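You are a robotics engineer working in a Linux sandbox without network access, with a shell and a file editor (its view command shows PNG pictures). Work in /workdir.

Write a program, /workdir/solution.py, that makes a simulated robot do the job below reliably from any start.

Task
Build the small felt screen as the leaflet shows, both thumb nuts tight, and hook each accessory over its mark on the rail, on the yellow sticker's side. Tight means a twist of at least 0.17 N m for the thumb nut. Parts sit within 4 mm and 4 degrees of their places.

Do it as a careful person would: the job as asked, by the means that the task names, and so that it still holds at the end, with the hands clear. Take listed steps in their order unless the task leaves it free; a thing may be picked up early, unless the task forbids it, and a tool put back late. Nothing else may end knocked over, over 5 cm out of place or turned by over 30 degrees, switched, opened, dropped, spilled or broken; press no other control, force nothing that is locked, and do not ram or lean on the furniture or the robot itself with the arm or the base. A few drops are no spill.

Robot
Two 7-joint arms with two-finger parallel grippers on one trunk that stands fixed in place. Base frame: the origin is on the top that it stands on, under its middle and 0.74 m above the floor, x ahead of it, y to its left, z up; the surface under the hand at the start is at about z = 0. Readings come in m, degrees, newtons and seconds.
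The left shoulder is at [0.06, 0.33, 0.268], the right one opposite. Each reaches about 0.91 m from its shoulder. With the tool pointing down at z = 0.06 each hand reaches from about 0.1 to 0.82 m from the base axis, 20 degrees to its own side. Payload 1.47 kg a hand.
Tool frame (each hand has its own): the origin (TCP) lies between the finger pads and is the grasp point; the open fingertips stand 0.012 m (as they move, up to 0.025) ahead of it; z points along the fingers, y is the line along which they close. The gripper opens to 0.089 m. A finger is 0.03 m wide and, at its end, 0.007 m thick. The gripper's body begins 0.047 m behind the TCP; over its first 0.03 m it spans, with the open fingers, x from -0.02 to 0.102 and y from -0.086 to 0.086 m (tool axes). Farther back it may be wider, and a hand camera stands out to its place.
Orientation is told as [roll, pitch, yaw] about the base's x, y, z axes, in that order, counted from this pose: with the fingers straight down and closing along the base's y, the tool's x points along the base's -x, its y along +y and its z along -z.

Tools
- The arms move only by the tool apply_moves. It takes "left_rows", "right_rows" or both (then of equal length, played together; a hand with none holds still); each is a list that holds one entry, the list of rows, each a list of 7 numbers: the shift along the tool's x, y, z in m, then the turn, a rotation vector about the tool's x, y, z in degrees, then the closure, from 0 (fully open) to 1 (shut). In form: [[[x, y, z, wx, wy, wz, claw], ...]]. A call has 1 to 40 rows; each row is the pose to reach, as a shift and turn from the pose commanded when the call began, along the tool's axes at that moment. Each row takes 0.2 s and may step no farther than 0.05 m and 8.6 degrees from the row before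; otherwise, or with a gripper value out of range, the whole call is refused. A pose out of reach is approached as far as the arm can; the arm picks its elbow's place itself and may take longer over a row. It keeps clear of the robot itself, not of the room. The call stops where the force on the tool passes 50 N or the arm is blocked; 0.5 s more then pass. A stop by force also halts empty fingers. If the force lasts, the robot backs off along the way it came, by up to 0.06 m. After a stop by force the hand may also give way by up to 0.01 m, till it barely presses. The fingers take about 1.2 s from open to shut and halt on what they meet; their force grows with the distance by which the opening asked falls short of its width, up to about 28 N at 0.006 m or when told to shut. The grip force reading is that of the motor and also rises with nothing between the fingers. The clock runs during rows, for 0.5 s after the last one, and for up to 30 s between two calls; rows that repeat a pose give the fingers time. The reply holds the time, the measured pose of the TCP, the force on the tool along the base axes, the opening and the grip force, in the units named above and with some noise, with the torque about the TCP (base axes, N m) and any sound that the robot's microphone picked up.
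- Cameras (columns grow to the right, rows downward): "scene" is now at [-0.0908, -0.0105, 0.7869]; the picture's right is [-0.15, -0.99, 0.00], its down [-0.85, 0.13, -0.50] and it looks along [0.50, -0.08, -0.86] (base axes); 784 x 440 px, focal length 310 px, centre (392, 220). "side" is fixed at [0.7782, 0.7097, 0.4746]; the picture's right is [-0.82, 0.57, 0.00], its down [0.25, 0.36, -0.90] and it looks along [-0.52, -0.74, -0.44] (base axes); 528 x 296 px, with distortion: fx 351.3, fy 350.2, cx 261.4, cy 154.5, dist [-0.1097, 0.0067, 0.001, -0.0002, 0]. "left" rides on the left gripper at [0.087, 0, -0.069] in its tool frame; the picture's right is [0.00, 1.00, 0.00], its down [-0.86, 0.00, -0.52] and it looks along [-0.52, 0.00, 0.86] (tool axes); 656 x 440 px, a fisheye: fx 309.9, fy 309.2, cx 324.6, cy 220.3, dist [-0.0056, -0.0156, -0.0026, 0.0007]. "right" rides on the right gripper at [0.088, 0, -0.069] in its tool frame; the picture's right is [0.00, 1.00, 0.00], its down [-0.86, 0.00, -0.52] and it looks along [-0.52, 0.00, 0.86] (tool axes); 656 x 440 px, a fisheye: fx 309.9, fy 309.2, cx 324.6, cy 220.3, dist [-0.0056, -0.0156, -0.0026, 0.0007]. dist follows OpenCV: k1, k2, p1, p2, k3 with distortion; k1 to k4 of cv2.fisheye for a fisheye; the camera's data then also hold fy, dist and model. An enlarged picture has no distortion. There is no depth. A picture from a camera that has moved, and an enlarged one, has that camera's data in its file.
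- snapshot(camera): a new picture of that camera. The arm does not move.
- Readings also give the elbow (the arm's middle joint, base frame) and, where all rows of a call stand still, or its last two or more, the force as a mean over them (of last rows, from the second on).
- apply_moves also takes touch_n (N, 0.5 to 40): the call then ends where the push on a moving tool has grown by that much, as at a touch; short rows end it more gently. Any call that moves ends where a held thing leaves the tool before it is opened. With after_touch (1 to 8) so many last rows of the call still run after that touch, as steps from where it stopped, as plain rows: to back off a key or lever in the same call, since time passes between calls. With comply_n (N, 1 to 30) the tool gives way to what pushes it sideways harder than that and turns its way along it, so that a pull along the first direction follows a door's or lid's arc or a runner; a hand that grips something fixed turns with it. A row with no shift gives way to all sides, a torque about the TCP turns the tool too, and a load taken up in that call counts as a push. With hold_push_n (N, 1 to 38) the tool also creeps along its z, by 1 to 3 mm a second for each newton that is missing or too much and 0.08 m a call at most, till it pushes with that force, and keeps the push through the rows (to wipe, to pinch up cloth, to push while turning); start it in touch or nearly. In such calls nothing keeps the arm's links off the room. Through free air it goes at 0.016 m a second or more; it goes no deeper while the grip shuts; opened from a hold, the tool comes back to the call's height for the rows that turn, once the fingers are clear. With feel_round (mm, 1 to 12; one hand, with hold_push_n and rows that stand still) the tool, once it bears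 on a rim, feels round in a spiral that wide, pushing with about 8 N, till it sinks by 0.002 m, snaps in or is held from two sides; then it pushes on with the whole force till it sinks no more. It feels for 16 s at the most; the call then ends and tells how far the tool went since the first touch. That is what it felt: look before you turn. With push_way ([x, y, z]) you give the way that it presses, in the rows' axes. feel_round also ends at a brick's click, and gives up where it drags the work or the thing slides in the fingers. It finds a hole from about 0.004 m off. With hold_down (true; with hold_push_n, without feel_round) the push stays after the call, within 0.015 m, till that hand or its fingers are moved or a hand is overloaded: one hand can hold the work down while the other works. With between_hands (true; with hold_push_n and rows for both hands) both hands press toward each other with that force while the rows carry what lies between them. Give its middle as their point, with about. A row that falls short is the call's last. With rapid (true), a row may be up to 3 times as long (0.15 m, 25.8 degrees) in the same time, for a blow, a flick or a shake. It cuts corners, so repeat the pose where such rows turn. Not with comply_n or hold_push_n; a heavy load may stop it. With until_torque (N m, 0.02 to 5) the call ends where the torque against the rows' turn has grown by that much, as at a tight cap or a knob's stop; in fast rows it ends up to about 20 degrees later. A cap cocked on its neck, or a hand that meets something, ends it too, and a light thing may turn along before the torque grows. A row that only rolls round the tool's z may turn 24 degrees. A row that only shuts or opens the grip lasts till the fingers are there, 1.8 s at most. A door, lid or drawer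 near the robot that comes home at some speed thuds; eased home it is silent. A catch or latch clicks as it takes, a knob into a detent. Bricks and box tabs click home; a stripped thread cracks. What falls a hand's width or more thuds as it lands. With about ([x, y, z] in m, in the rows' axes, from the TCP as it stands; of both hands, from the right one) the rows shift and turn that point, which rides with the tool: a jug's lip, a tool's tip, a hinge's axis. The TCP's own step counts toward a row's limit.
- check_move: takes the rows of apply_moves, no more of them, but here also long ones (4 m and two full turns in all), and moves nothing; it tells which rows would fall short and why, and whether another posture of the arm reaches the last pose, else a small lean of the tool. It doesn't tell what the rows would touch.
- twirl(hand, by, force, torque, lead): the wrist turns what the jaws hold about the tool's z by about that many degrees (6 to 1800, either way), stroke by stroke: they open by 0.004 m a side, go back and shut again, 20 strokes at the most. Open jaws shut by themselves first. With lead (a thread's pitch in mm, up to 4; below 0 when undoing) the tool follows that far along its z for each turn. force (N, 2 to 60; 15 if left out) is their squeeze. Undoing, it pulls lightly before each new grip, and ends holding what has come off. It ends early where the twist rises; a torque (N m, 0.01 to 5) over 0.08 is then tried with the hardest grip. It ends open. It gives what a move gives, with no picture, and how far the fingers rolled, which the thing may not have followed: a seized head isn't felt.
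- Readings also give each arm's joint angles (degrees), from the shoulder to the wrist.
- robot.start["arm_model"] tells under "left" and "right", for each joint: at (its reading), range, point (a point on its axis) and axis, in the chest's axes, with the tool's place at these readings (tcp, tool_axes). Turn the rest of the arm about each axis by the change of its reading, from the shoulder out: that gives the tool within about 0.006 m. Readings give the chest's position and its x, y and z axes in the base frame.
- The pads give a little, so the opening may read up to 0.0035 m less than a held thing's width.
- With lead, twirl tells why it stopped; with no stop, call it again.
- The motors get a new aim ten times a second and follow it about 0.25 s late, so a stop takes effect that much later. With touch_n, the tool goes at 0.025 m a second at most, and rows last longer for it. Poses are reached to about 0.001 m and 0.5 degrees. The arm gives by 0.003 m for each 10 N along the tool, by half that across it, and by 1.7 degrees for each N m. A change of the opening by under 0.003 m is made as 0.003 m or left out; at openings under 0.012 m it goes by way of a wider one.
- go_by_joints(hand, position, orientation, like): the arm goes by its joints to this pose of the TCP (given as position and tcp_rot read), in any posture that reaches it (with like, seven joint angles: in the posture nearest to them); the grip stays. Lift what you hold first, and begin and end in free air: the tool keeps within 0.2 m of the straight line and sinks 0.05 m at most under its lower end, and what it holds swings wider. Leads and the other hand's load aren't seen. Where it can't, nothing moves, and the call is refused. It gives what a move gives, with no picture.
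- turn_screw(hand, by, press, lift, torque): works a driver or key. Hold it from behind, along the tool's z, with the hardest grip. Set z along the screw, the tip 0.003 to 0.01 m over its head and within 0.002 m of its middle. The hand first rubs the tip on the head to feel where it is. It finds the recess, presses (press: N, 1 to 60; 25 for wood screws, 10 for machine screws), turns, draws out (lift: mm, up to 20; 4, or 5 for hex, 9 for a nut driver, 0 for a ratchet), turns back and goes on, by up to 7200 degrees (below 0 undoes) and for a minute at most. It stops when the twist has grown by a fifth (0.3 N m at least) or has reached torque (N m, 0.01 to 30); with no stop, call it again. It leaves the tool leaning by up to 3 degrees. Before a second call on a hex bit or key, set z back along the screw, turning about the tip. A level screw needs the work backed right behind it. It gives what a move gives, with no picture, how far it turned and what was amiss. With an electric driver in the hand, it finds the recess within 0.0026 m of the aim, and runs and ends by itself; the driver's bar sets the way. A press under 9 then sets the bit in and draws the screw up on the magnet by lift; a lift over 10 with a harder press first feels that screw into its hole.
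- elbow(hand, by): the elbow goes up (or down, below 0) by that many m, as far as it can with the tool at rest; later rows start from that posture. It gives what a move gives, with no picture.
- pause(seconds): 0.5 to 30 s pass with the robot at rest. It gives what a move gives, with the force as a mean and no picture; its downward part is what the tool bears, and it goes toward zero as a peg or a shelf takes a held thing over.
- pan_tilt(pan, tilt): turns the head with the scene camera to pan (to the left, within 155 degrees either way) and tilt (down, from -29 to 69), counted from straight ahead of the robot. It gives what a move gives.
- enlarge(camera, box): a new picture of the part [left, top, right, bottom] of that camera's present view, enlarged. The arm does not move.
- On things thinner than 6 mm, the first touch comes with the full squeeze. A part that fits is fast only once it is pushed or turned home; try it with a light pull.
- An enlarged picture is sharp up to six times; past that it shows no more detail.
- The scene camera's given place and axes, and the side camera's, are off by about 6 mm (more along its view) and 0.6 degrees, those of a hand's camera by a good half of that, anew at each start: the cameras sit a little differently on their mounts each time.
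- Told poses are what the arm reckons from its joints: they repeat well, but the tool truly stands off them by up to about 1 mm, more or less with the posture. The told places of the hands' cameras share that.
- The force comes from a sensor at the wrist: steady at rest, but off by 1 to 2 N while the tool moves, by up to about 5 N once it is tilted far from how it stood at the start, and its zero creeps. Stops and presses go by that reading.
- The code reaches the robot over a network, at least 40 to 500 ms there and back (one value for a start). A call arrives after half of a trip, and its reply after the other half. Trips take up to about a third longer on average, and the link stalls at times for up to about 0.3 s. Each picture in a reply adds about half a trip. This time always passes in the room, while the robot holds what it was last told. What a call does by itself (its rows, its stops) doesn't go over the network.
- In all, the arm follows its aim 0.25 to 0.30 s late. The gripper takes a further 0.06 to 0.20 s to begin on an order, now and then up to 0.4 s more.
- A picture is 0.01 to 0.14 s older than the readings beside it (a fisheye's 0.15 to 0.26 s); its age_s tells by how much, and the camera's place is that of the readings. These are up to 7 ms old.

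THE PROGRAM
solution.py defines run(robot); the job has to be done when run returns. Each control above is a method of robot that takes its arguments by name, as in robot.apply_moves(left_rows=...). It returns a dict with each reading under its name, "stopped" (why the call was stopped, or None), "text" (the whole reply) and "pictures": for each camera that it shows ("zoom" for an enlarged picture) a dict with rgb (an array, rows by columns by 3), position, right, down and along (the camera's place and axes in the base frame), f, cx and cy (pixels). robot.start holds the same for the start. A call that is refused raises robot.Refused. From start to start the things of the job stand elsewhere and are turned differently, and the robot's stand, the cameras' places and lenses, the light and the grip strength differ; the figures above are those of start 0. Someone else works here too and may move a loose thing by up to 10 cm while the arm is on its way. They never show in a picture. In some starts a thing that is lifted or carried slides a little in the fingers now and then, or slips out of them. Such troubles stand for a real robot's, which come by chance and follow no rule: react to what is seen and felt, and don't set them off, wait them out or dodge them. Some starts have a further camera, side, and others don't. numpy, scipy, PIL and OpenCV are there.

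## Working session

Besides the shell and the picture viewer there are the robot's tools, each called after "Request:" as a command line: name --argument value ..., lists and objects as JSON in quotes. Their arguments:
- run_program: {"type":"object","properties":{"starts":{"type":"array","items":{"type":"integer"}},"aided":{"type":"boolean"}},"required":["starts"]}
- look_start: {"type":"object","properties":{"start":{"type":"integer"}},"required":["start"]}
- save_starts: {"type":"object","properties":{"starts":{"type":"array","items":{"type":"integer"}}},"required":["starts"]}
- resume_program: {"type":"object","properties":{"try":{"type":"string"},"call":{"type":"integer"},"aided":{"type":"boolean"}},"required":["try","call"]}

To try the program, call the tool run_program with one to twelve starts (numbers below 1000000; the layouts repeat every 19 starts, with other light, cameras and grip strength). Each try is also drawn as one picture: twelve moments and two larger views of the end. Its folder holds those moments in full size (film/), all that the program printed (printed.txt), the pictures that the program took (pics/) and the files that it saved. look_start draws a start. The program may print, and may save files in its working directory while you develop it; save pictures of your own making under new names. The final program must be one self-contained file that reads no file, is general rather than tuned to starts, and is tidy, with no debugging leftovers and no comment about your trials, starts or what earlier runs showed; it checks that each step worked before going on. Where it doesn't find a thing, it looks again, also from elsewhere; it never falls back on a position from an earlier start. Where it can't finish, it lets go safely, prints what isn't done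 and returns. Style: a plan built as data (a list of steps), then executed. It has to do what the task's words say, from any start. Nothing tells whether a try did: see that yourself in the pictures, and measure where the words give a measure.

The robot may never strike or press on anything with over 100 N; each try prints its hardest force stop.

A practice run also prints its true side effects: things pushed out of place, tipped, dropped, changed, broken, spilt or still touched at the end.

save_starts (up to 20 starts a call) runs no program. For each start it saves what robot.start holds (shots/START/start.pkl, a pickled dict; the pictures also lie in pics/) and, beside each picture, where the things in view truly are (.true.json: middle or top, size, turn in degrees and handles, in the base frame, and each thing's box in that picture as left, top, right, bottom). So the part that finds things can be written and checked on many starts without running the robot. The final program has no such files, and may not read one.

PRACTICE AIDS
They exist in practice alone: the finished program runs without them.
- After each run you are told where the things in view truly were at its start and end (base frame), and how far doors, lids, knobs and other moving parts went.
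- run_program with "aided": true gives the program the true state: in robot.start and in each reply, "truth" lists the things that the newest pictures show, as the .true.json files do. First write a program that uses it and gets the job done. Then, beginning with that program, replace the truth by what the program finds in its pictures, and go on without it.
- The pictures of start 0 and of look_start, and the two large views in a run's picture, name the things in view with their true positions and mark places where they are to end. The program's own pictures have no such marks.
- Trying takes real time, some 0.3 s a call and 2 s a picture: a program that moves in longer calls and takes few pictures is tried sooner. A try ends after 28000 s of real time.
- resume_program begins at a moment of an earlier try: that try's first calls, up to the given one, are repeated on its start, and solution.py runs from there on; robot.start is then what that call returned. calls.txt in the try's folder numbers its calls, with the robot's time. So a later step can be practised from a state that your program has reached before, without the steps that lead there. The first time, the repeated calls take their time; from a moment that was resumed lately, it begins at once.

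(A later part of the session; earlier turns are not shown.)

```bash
        ends = [arm.chain.postures(raised(pose, height)) for height in (0, 0.05)]
        if not all(len(postures) for postures in ends):
            return np.inf
        low = ends[0][0]
        high = min(ends[1], key=lambda posture: lengths(posture - low))
        gap = self.clearance(arm, np.linspace(low, high, 4), obstacles, opening, loaded=False)
        if gap < 1 * MM or np.abs(high - low).max() > 60:
            return np.inf
        return (max(0, 14 - gap / MM) / 3 + abs(low[2]) / 60 + max(0, low[3] - 163) / 8 + max(0, 80 - low[3]) / 25
                + max(0, abs(low[6]) - 145) / 30)

    def choose(self, thing, pose, goals, fitting, extra=()):
        """The easiest way to take the thing from the pose to one of the goals."""
        obstacles, own = self.obstacles([thing], extra), Obstacles().add_thing(thing.shape, frame())
        best = Choice()
        for grip, arm in itertools.product(thing.grips, self.arms):
            cost = grip.cost + self.grudges[thing, arm] + self.grudges[thing, arm, grip]
            if cost >= best.cost or (fitting and not grip.for_fitting) or (pose @ grip.pose)[2, 2] > -0.55:
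                continue
            if own.distance(carry(grip.pose, gripper_shape(grip.opening).skin)) < 1 * MM:
                continue
            cost += self.effort(arm, pose @ grip.pose, grip.opening, obstacles)
            for goal in goals:
                if cost < best.cost:
                    total = cost + self.effort(arm, goal @ grip.pose, grip.opening, obstacles)
                    best = min(best, Choice(total, thing, arm, grip, goal), key=lambda choice: choice.cost)
        return best

    def bear_grudge(self):
        """Makes the last choice less likely next time."""
        self.grudges[self.choice.thing, self.choice.arm] += 0.8
        self.grudges[self.choice.thing, self.choice.arm, self.choice.grip] += 2

    def close_views(self, arm, thing, yaw):
        aside = 0.3 * (len(thing.sights) > 1)
        return [self.look(arm, point, yaw, 0.2, 0.07, aside) for point in carry(thing.pose, thing.sights)]

    def update(self, thing, rating, pose):
        """Takes over a pose that the pictures confirm; else the thing counts as lost."""
        if rating < 0.3:
            thing.pose = None
            raise Mishap(f"the {thing.name} is not where it was")
        thing.pose = pose

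    def take(self, choice):
        """Looks at the thing from near by, grips it and lifts it clear."""
        self.choice = choice
        thing, arm, grip = choice.thing, choice.arm, choice.grip
        log("TAKE", thing.name, arm.side, choice.cost, show(grip.pose))  #D
        self.park(self.other(arm))
        arm.open_to(grip.opening)
        pictures = self.close_views(arm, thing, heading(thing.pose @ grip.pose @ FINGERS_DOWN))
        self.update(thing, *self.best_match(pictures, thing.shape, thing.pose, 20 * MM, 12 * (len(thing.turns) < 3)))
        rise = carry(thing.pose, thing.shape.corners())[:, 2].max() + 50 * MM - (thing.pose @ grip.pose)[2, 3]
        self.travel(arm, raised(thing.pose @ grip.pose, rise))
        picture = arm.photograph(self.covers, carry(thing.pose @ grip.pose, (0, 0, 0.015)), 50 * MM)
        pose = fit([picture], thing.shape, thing.pose, (1, 1, 0.4, 0.1, 0.1, 0.3), 2 * MM)
        dump("last look", picture, (thing.shape, pose))  #D
        log("last look", picture.agreement(thing.shape, pose), show(inverse(thing.pose) @ pose))  #D
        self.update(thing, rate([picture], thing.shape, pose), pose)
        arm.reach(pose @ grip.pose, 4 * MM, touch_n=6)
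        arm.open_to(0)
        if not -4.5 * MM < arm.width - grip.width < 2 * MM:
            raise Setback(f"the grip on the {thing.name} failed")
        arm.load, arm.hold = thing, inverse(arm.pose) @ pose
        arm.hold[1, 3] = inverse(grip.pose)[1, 3]
        self.withdraw(arm)

    def check_hold(self, arm, pictures):
        """Measures how the load sits in the fingers; it may have slid down or swung in them."""
        thing, held, pinch = arm.load, arm.pose @ arm.hold, arm.pose @ frame(z=0.015)
        trials = [(held, HELD_FAST, 0.1), *((raised(held, -drop * MM), HELD_LOOSE, 0) for drop in (0, 3, 6, 10))]
        poses = [fit(pictures, thing.shape, start, doubt, 2.5 * MM, pinch) for start, doubt, _ in trials]
        ratings = [rate(pictures, thing.shape, pose) + favour for pose, (_, _, favour) in zip(poses, trials)]
        pose = poses[np.argmax(ratings)]
        log("hold", np.array(ratings), show(inverse(held) @ pose), "loose", show(inverse(held) @ poses[1]))  #D
        for picture in pictures: dump("hold", picture, (thing.shape, pose))  #D
        arm.hold = inverse(arm.pose) @ pose

    def free_height(self, arm, pose, least=30 * MM):
        """How far above the pose the hand and its load are clear of all things."""
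        skin = carry(arm.hold, arm.load.shape.skin) if arm.load else gripper_shape(round(arm.width, 3)).skin
        obstacles = self.obstacles()
        heights = np.arange(least, 0.2, 10 * MM)
        return next((height for height in heights if obstacles.distance(carry(raised(pose, height), skin)) > 20 * MM),
                    heights[-1])

    def withdraw(self, arm):
        """Lifts the hand straight up till it is clear."""
        arm.move(raised(arm.aim, self.free_height(arm, arm.pose)), 5 * MM)

    def release(self, arm):
        """Lets go of what is between the fingers and lifts the hand clear."""
        if arm.load:
            arm.load.pose, arm.load = arm.pose @ arm.hold, None
        if arm.closure == 1:
            arm.open_to(arm.width + 12 * MM)
        self.withdraw(arm)

    def free_spots(self, thing, near, extra):
        """Poses for the thing on the table amid the other things, the roomiest and nearest first."""
        obstacles = self.obstacles([thing], extra)
        corners = [carry(other.pose, other.shape.corners())[:, :2] for other in self.standing([self.things["leaflet"]])]
        amid = Delaunay(np.vstack([*corners, *(arm.chain.shoulder[:2] for arm in self.arms)]))
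        spots = []
        for x, y, yaw in itertools.product(np.arange(0.14, 0.6, 0.03), np.arange(-0.6, 0.6, 0.03), range(0, 360, 45)):
            pose = frame(x, y, 0, yaw)
            outline = carry(pose, thing.shape.corners())
            if (yaw < 180 or len(thing.turns) == 1) and amid.find_simplex(outline[:, :2]).min() >= 0:
                gap = obstacles.distance(carry(pose, thing.shape.skin[::3]))
                cramped = max(0, 0.26 - min(lengths((x, y) - arm.chain.shoulder[:2]) for arm in self.arms))
                if gap > 20 * MM:
                    spots.append((lengths((x, y) - near[:2]) + 8 * max(0, 0.07 - gap) + 8 * cramped, pose))
        return [pose for _, pose in sorted(spots, key=lambda spot: spot[0])]

    def set_down(self, arm, spot):
        """Stands the load on the table."""
        self.travel(arm, raised(spot @ inverse(arm.hold), 40 * MM))
        self.check_hold(arm, [arm.photograph(self.covers)])
        arm.reach(raised(spot @ inverse(arm.hold), 12 * MM), 4 * MM, touch_n=4)
        arm.move(raised(arm.aim, -17 * MM), 1 * MM, rest=0, touch_n=3)
        thing = arm.load
        self.release(arm)
        thing.pose = level(thing.pose)


EOF
sed -i 's/^import functools/import collections\nimport functools/; s/^from scipy.spatial.transform/from scipy.spatial import Delaunay\nfrom scipy.spatial.transform/' dev/src/10_geometry.py
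cat > dev/src/70_job.py <<'EOF'
# ---------------------------------------------------------------- setting the parts into the screen

POST_TOP, STUD_TOP = 165 * MM, 188 * MM
ACROSS = [(0, 0), (0, 1), (0, -1), (0, 2), (0, -2)]
AROUND = [(0, 0), *((1.8 * np.cos(angle), 1.8 * np.sin(angle)) for angle in np.arange(6) * np.pi / 3)]
TIGHT = 0.25


def on_screen(x, z):
    """A pose in the plane of the screen, from mm along the foot and above the table."""
    return frame(x * MM, 12.5 * MM, z * MM)


class Fitter(Handler):
    """The ways in which parts go in. Each takes the arm that holds the part over its place, that
    place in the foot's axes and the kind of part that it goes onto. built maps the parts that
    are in to their places."""

    def __init__(self, robot):
        super().__init__(robot)
        self.built = {"foot": frame()}

    @property
    def foot(self):
        return self.things["foot"].pose

    def locate_screen(self, pictures, pivot):
        """Brings the screen's pose up to date."""
        shape = self.group_shape(self.built)
        pose = fit(pictures, shape, level(self.foot), (2, 2, 0.6, 0.08, 0.08, 0.2), 3 * MM, level(self.foot) @ pivot)
        rating = rate(pictures, shape, pose)
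        log("screen", rating, show(inverse(self.foot @ pivot) @ pose @ pivot), "z", (pose @ pivot - pivot)[2, 3] * 1e3)  #D
        dump("screen", pictures[0], (shape, pose))  #D
        if rating < 0.4:
            rating, pose = max((rating, pose), self.best_match(pictures, shape, level(self.foot), 25 * MM, 6),
                               key=lambda match: match[0])
        self.set_group(self.built, pose if rating > 0.2 else None)
        if self.foot is None:
            raise Mishap("the screen is not where it was")

    def measure(self, arm, onto, mouths):
        """Looks at the load and at the mouths (poses in the foot's axes) that it has to enter.

        Gives the foot's pose as told by the parts round the mouths, which have a little play.
        """
        pivot = frame(*np.mean([mouth[:3, 3] for mouth in mouths], axis=0))
        pictures = [arm.photograph(self.covers, (self.foot @ mouth)[:3, 3], 45 * MM) for mouth in mouths]
        pictures.append(arm.photograph(self.covers))
        self.check_hold(arm, pictures)
        self.locate_screen(pictures, pivot)
        parts = {name: place for name, place in self.built.items() if onto in name
                 and (onto != "post" or any(abs(place[0, 3] - mouth[0, 3]) < 0.02 for mouth in mouths))}
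        pose = fit(pictures, self.group_shape(parts), self.foot, (0.8, 0.8, 0.3, 0.3, 0.15, 0.2), 2 * MM, self.foot @ pivot)
        log("site", show(inverse(self.foot @ pivot) @ pose @ pivot))  #D
        dump("site", pictures[0], (self.group_shape(parts), pose))  #D
        return frame(*(pose @ pivot)[:3, 3], heading(pose)) @ inverse(pivot)

    def line_up(self, arm, place, onto, mouth, heights):
        """Comes down over the place by stages, measuring at each; gives what measure gives."""
        site = self.foot
        for height in heights:
            arm.steer(raised(site @ place, height) @ inverse(arm.hold), arm.hold[:3, 3], 4 * MM, touch_n=5)
            site = self.measure(arm, onto, [frame(*place[:2, 3], mouth)])
        return site

    def press_home(self, arm, goal, force=4, slack=2.5 * MM):
        """Lowers the load till it bears, and tells whether it then is as low as the goal."""
        def left_over():
            return (arm.pose @ arm.hold - goal)[2, 3]

        arm.move(raised(arm.aim, -left_over() - 4 * MM), 1 * MM, rest=0, touch_n=force)
        log("home", show(inverse(goal) @ arm.pose @ arm.hold), arm.force, bool(arm.reply["stopped"]))  #D
        if slack < left_over() < slack + 9 * MM:
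            self.check_hold(arm, [arm.photograph(self.covers)])
        return left_over() < slack

    def feel_in(self, arm, goal, slack=2.5 * MM):
        """Lowers the load into its opening, feeling round where it bears on the rim."""
        for width in (2, 3, 4, None):
            if self.press_home(arm, goal, 4 if width == 2 else 7, slack):
                return
            if width:
                arm.play(np.zeros((3, 6)), hold_push_n=8, feel_round=width)
                log("felt", arm.reply.get("the %s tool went since the first touch" % arm.side))  #D
        raise Setback(f"the {arm.load.name} does not go in")

    def peck(self, arm, pose, point, offsets):
        """Lowers the load's point into an opening whose mouth it touches at the pose, trying
        one offset (mm, in the foot's axes) after the other. Gives the shift that let it in."""
        point = carry(arm.hold, point)
        for offset in offsets:
            shift = self.foot[:3, :2] @ offset * MM
            arm.steer(raised(shifted(pose, shift), 2.5 * MM) @ inverse(arm.hold), point, rest=3, touch_n=3)
            free, above = arm.force[2], arm.aim
            for step in range(1, 7):
                arm.move(raised(above, -1.1 * MM * step), rest=3)
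                if arm.force[2] - free > 0.6:
                    break
            log("peck", offset, "at", (carry(arm.pose, point) - carry(pose @ inverse(arm.hold), point)) @ self.foot[:3, :3] * 1e3, arm.force[2] - free, arm.reply[arm.side + "_torque"])  #D
            if arm.force[2] - free <= 0.6:
                return shift
            arm.reach(above, 2 * MM)
        raise Setback(f"the {arm.load.name} does not go in")

    def lower_by_ends(self, arm, place, mouth, half, inset, offsets):
        """Brings a long part down between or onto the posts, slanted so that one end goes in
        before the other. Gives its pose when it is home."""
        ahead = np.sign((place @ inverse(arm.hold))[0, 0])
        beside = frame(ahead * 0.08, 0.05 * np.sign(self.foot[0, 1]), STUD_TOP + 22 * MM)
        self.travel(arm, self.foot @ beside @ level(place) @ inverse(arm.hold))
        site = self.measure(arm, "post", [on_screen(side * 150, mouth / MM) for side in (ahead, -ahead)])
        entry, near = site @ level(place, mouth), ahead * np.sign(place[0, 0])
        end = np.array([near * half, 0, 0])
        slant = frame(*end) @ frame(pitch=near * 1.8) @ frame(*-end)
        first = entry @ frame(-near * inset) @ slant
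        arm.reach(raised(first, STUD_TOP + 18 * MM - mouth) @ inverse(arm.hold), 8 * MM)
        self.check_hold(arm, [arm.photograph(self.covers)])
        self.peck(arm, first, end, offsets)
        second = entry @ frame(0.6 * near * inset) @ slant
        shift = self.peck(arm, raised(second, entry[2, 3] - carry(second, -end)[2]), -end, offsets)
        arm.reach(raised(shifted(entry, shift / 2), -9 * MM) @ inverse(arm.hold), 1 * MM, touch_n=5)
        return site @ place

    def plant(self, arm, place, onto):
        """Sets a post into its socket."""
        goal = self.line_up(arm, place, onto, 32 * MM, (45 * MM, 29 * MM)) @ place
        arm.steer(raised(goal, 24.5 * MM) @ inverse(arm.hold), arm.hold[:3, 3], touch_n=4)
        self.feel_in(arm, goal)

    def slide_in(self, arm, place, _):
        """Slides a panel down the posts' grooves."""
        goal = self.lower_by_ends(arm, place, POST_TOP, 0.142, 2 * MM, ACROSS)
        arm.move(raised(goal, 8 * MM) @ inverse(arm.hold), 3 * MM, touch_n=6)
        if not self.press_home(arm, goal):
            raise Setback(f"the {arm.load.name} sticks")

    def lay_on(self, arm, place, _):
        """Lays the rail over the posts' studs."""
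        if not self.press_home(arm, self.lower_by_ends(arm, place, STUD_TOP, 0.15, 0, AROUND), slack=4 * MM):
            raise Setback("the rail sticks")

    def screw_on(self, arm, place, onto):
        """Sets a thumb nut on its stud, runs it down and tightens it."""
        goal = self.line_up(arm, place, onto, STUD_TOP, (32 * MM, 17 * MM)) @ place
        arm.steer(raised(goal, 11.5 * MM) @ inverse(arm.hold), arm.hold[:3, 3], touch_n=3)
        self.feel_in(arm, goal, 7 * MM)
        nut, arm.load = arm.load, None
        nut.pose, rolled = goal, 0.0
        for _ in range(5):
            stopped = arm.call("twirl", hand=arm.side, by=1800, torque=TIGHT, lead=1.0)
            rolled += arm.reply.get("fingers rolled", 0.0)
            arm.closure = 1 - (25 + 12) * MM / FULL_OPENING
            log("twirl", rolled, stopped, show(inverse(goal) @ arm.pose @ FINGERS_DOWN), arm.width)  #D
            if "torque" in (stopped or ""):
                return
            arm.move(frame(*goal[:2, 3], arm.pose[2, 3], heading(arm.pose @ FINGERS_DOWN)) @ FINGERS_DOWN, 1 * MM)
        raise Setback(f"the {nut.name} does not get tight")

    def hook_on(self, arm, place, onto):
        """Hangs an accessory on the rail: its back goes against the rail, then its hook down over it."""
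        clear = STUD_TOP + 12 * MM - place[2, 3]
        site = self.line_up(arm, place @ frame(y=-8 * MM), onto, 179 * MM, (clear, 40 * MM))
        goal = site @ place
        arm.reach(raised(goal @ frame(y=-4 * MM), 21 * MM) @ inverse(arm.hold), 3 * MM, touch_n=4)
        for push in (1.3 * MM, 2.6 * MM, 0):
            arm.move(raised(goal @ frame(y=push), 19 * MM) @ inverse(arm.hold), 1 * MM, rest=2)
            log("against", arm.force)  #D
            if self.press_home(arm, goal, slack=4 * MM):
                return
            arm.rise(5 * MM, 2 * MM)
        raise Setback(f"the {arm.load.name} does not go over the rail")


# ---------------------------------------------------------------- the job

@dataclass
class Step:
    """A kind of part, the way it goes in, its place on the foot, and the kind of part it goes onto."""
    part: str
    method: object
    place: np.ndarray
    onto: str

    def __str__(self):
        return f"{self.part} at {self.place[0, 3] / MM:+.0f} mm along the foot"


PLAN = [
    Step("post", Fitter.plant, on_screen(-150, 10), "foot"),
    Step("post", Fitter.plant, on_screen(150, 10), "foot"),
    Step("grey panel", Fitter.slide_in, on_screen(0, 32), "post"),
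    Step("blue panel", Fitter.slide_in, on_screen(0, 98), "post"),
    Step("rail", Fitter.lay_on, on_screen(0, 165), "post"),
    Step("nut", Fitter.screw_on, on_screen(-150, 179), "post"),
    Step("nut", Fitter.screw_on, on_screen(150, 179), "post"),
    Step("card pocket", Fitter.hook_on, on_screen(-32, 114), "rail"),
    Step("pen cup", Fitter.hook_on, on_screen(-96, 89), "rail"),
    Step("headset hook", Fitter.hook_on, on_screen(96, 109), "rail"),
    Step("clip dish", Fitter.hook_on, on_screen(32, 129), "rail"),
]
ATTEMPTS = 7


class Builder(Fitter):
    """Carries out steps, and sets things right after a setback."""

    def parts_for(self, step):
        return [thing for thing in self.things.values()
                if thing.name.endswith(step.part) and thing.name not in self.built]

    def goals(self, step, thing):
        return [self.foot @ step.place @ frame(yaw=turn) for turn in thing.turns]

    def finished_screen(self):
        return [(thing.shape, self.foot @ step.place) for step in PLAN for thing in self.parts_for(step)[:1]]

    def find_lost(self, step):
        """Looks for the screen and for the step's part where either is not known to be."""
        if self.foot is None:
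            self.find([self.built])
        for thing in self.parts_for(step):
            if thing.pose is None:
                self.find([{thing.name: frame()}])
        if self.foot is None or all(thing.pose is None for thing in self.parts_for(step)):
            raise Mishap(f"the {'screen' if self.foot is None else step.part} is not to be seen")

    def put_aside(self, arm):
        """Stands the load on a free spot of the table."""
        obstacles = self.obstacles()
        for spot in self.free_spots(arm.load, arm.pose[:3, 3], self.finished_screen())[:400]:
            if self.effort(arm, spot @ inverse(arm.hold), arm.width + 13 * MM, obstacles) < 3:
                return self.set_down(arm, spot)
        raise Setback(f"there is no room to put the {arm.load.name} down")

    def fetch(self, step):
        """Takes the step's part; one that can't be fitted with any grip that reaches it is first
        stood elsewhere. Gives the arm that holds it."""
        things = [thing for thing in self.parts_for(step) if thing.pose is not None]
        for _ in range(2):
            choice = min((self.choose(thing, thing.pose, self.goals(step, thing), True) for thing in things),
                         key=lambda choice: choice.cost)
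            detour = self.detour(step, things) if choice.cost > 6 else Choice()
            if detour.cost + 4 < choice.cost:
                self.take(detour)
                self.set_down(detour.arm, detour.goal)
            elif choice.arm:
                self.take(choice)
                return choice.arm
        raise Setback(f"the {step.part} is out of reach")

    def detour(self, step, things):
        """The easiest way to move one of the things to a spot from which it is easy to fit."""
        best = Choice()
        for thing in things:
            middle = (thing.pose + self.foot @ step.place)[:3, 3] / 2
            spots = (spot for spot in self.free_spots(thing, middle, self.finished_screen())[:120:3]
                     if self.choose(thing, spot, self.goals(step, thing), True).cost < 4)
            choice = self.choose(thing, thing.pose, list(itertools.islice(spots, 8)), False)
            best = min(best, choice, key=lambda choice: choice.cost)
        return best

    def confirm(self, arm, thing, step):
        """Checks by picture that the part sits at its place, and counts it as built if so."""
        self.built[thing.name] = step.place
        thing.pose = self.foot @ step.place
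        try:
            pictures = self.close_views(arm, thing, heading(arm.pose @ FINGERS_DOWN))
            self.locate_screen(pictures, step.place)
        except Setback:
            raise
        place = self.foot @ step.place
        pivot = place @ frame(*thing.sights.mean(0))
        pose = fit(pictures, thing.shape, place, (2, 2, 2, 3, 1, 1), 4 * MM, pivot)
        rating, offset = rate(pictures, thing.shape, pose), thing.offset(pose, place, thing.sights)
        log("CONFIRM", thing.name, rating, offset * 1e3, show(inverse(pivot) @ pose @ inverse(place) @ pivot))  #D
        for picture in pictures: dump("confirm", picture, (thing.shape, pose))  #D

    def attempt(self, step, tries):
        self.find_lost(step)
        arm = next((arm for arm in self.arms if arm.load), None)
        if arm and tries % 2 == 0:
            self.put_aside(arm)
            arm = None
        arm = arm or self.fetch(step)
        thing, obstacles = arm.load, self.obstacles()
        goal = min(self.goals(step, thing), key=lambda goal: self.effort(
            arm, goal @ inverse(arm.hold), arm.width + 13 * MM, obstacles))
        hand = goal @ inverse(arm.hold)
        self.travel(arm, raised(hand, self.free_height(arm, hand)))
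        step.method(self, arm, inverse(self.foot) @ goal, step.onto)
        self.release(arm)
        self.confirm(arm, thing, step)

    def back_off(self):
        """Lifts the last hand that worked clear, with its load if it has one."""
        arm = self.choice.arm
        if arm and arm.pose[2, 3] < 0.3:
            (self.withdraw if arm.load else self.release)(arm)

    def perform(self, step):
        """Tries a step till it works, and tells whether it did."""
        for tries in range(ATTEMPTS):
            try:
                if tries:
                    self.back_off()
                self.attempt(step, tries)
                return True
            except Setback as setback:
                print(f"{step}: {setback}")
                log("SETBACK", str(step), str(setback))  #D
                if not isinstance(setback, Mishap):
                    self.bear_grudge()
        return False
EOF
cat > dev/x4.py <<'EOF'
def run(robot):
    b, resumed = begin(Builder, robot)
    if not resumed:
        b.survey(); checkpoint(b, "survey")
    for k, step in enumerate(PLAN):
        if k < len(b.built) - 1: continue
        if not b.perform(step): return
        checkpoint(b, "step%d" % k)
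    for arm in b.arms: b.park(arm)
EOF
sed -i 's/grep -vE "^  (hop|play)|^travel"/grep -vE "^  |^travel "/' dev/lg.sh; : > dev/resume.txt; python3 dev/build.py dev/x4.py; python3 -m pyflakes solution.py 2>&1 | head
```

```text
1723 lines
python3.13: No module named pyflakes
```

```bash
cd /workdir && wc -l dev/src/*.py dev/*.py && cat dev/resume.txt
```

```text
    97 dev/src/10_geometry.py
   261 dev/src/20_shapes.py
   290 dev/src/30_vision.py
   215 dev/src/40_motion.py
    90 dev/src/45_things.py
   234 dev/src/50_bench.py
   152 dev/src/60_hands.py
   313 dev/src/70_job.py
    43 dev/base0.py
    10 dev/build.py
    28 dev/cam.py
    58 dev/debug.py
     9 dev/ds.py
    21 dev/g1.py
    18 dev/g2.py
     8 dev/g3.py
     6 dev/g4.py
    14 dev/g5.py
    37 dev/g6.py
    10 dev/leaf.py
  1712 dev/lib.py
     8 dev/list.py
    12 dev/list2.py
    12 dev/mont.py
    31 dev/t1.py
    52 dev/t2.py
    15 dev/t3.py
    23 dev/t4.py
    19 dev/t5.py
    15 dev/t6.py
    28 dev/t7.py
    96 dev/vis.py
     3 dev/x1.py
    31 dev/x2.py
    26 dev/x3.py
     9 dev/x4.py
    24 dev/x5.py
    20 dev/x6.py
    19 dev/x_survey.py
  4069 total
```

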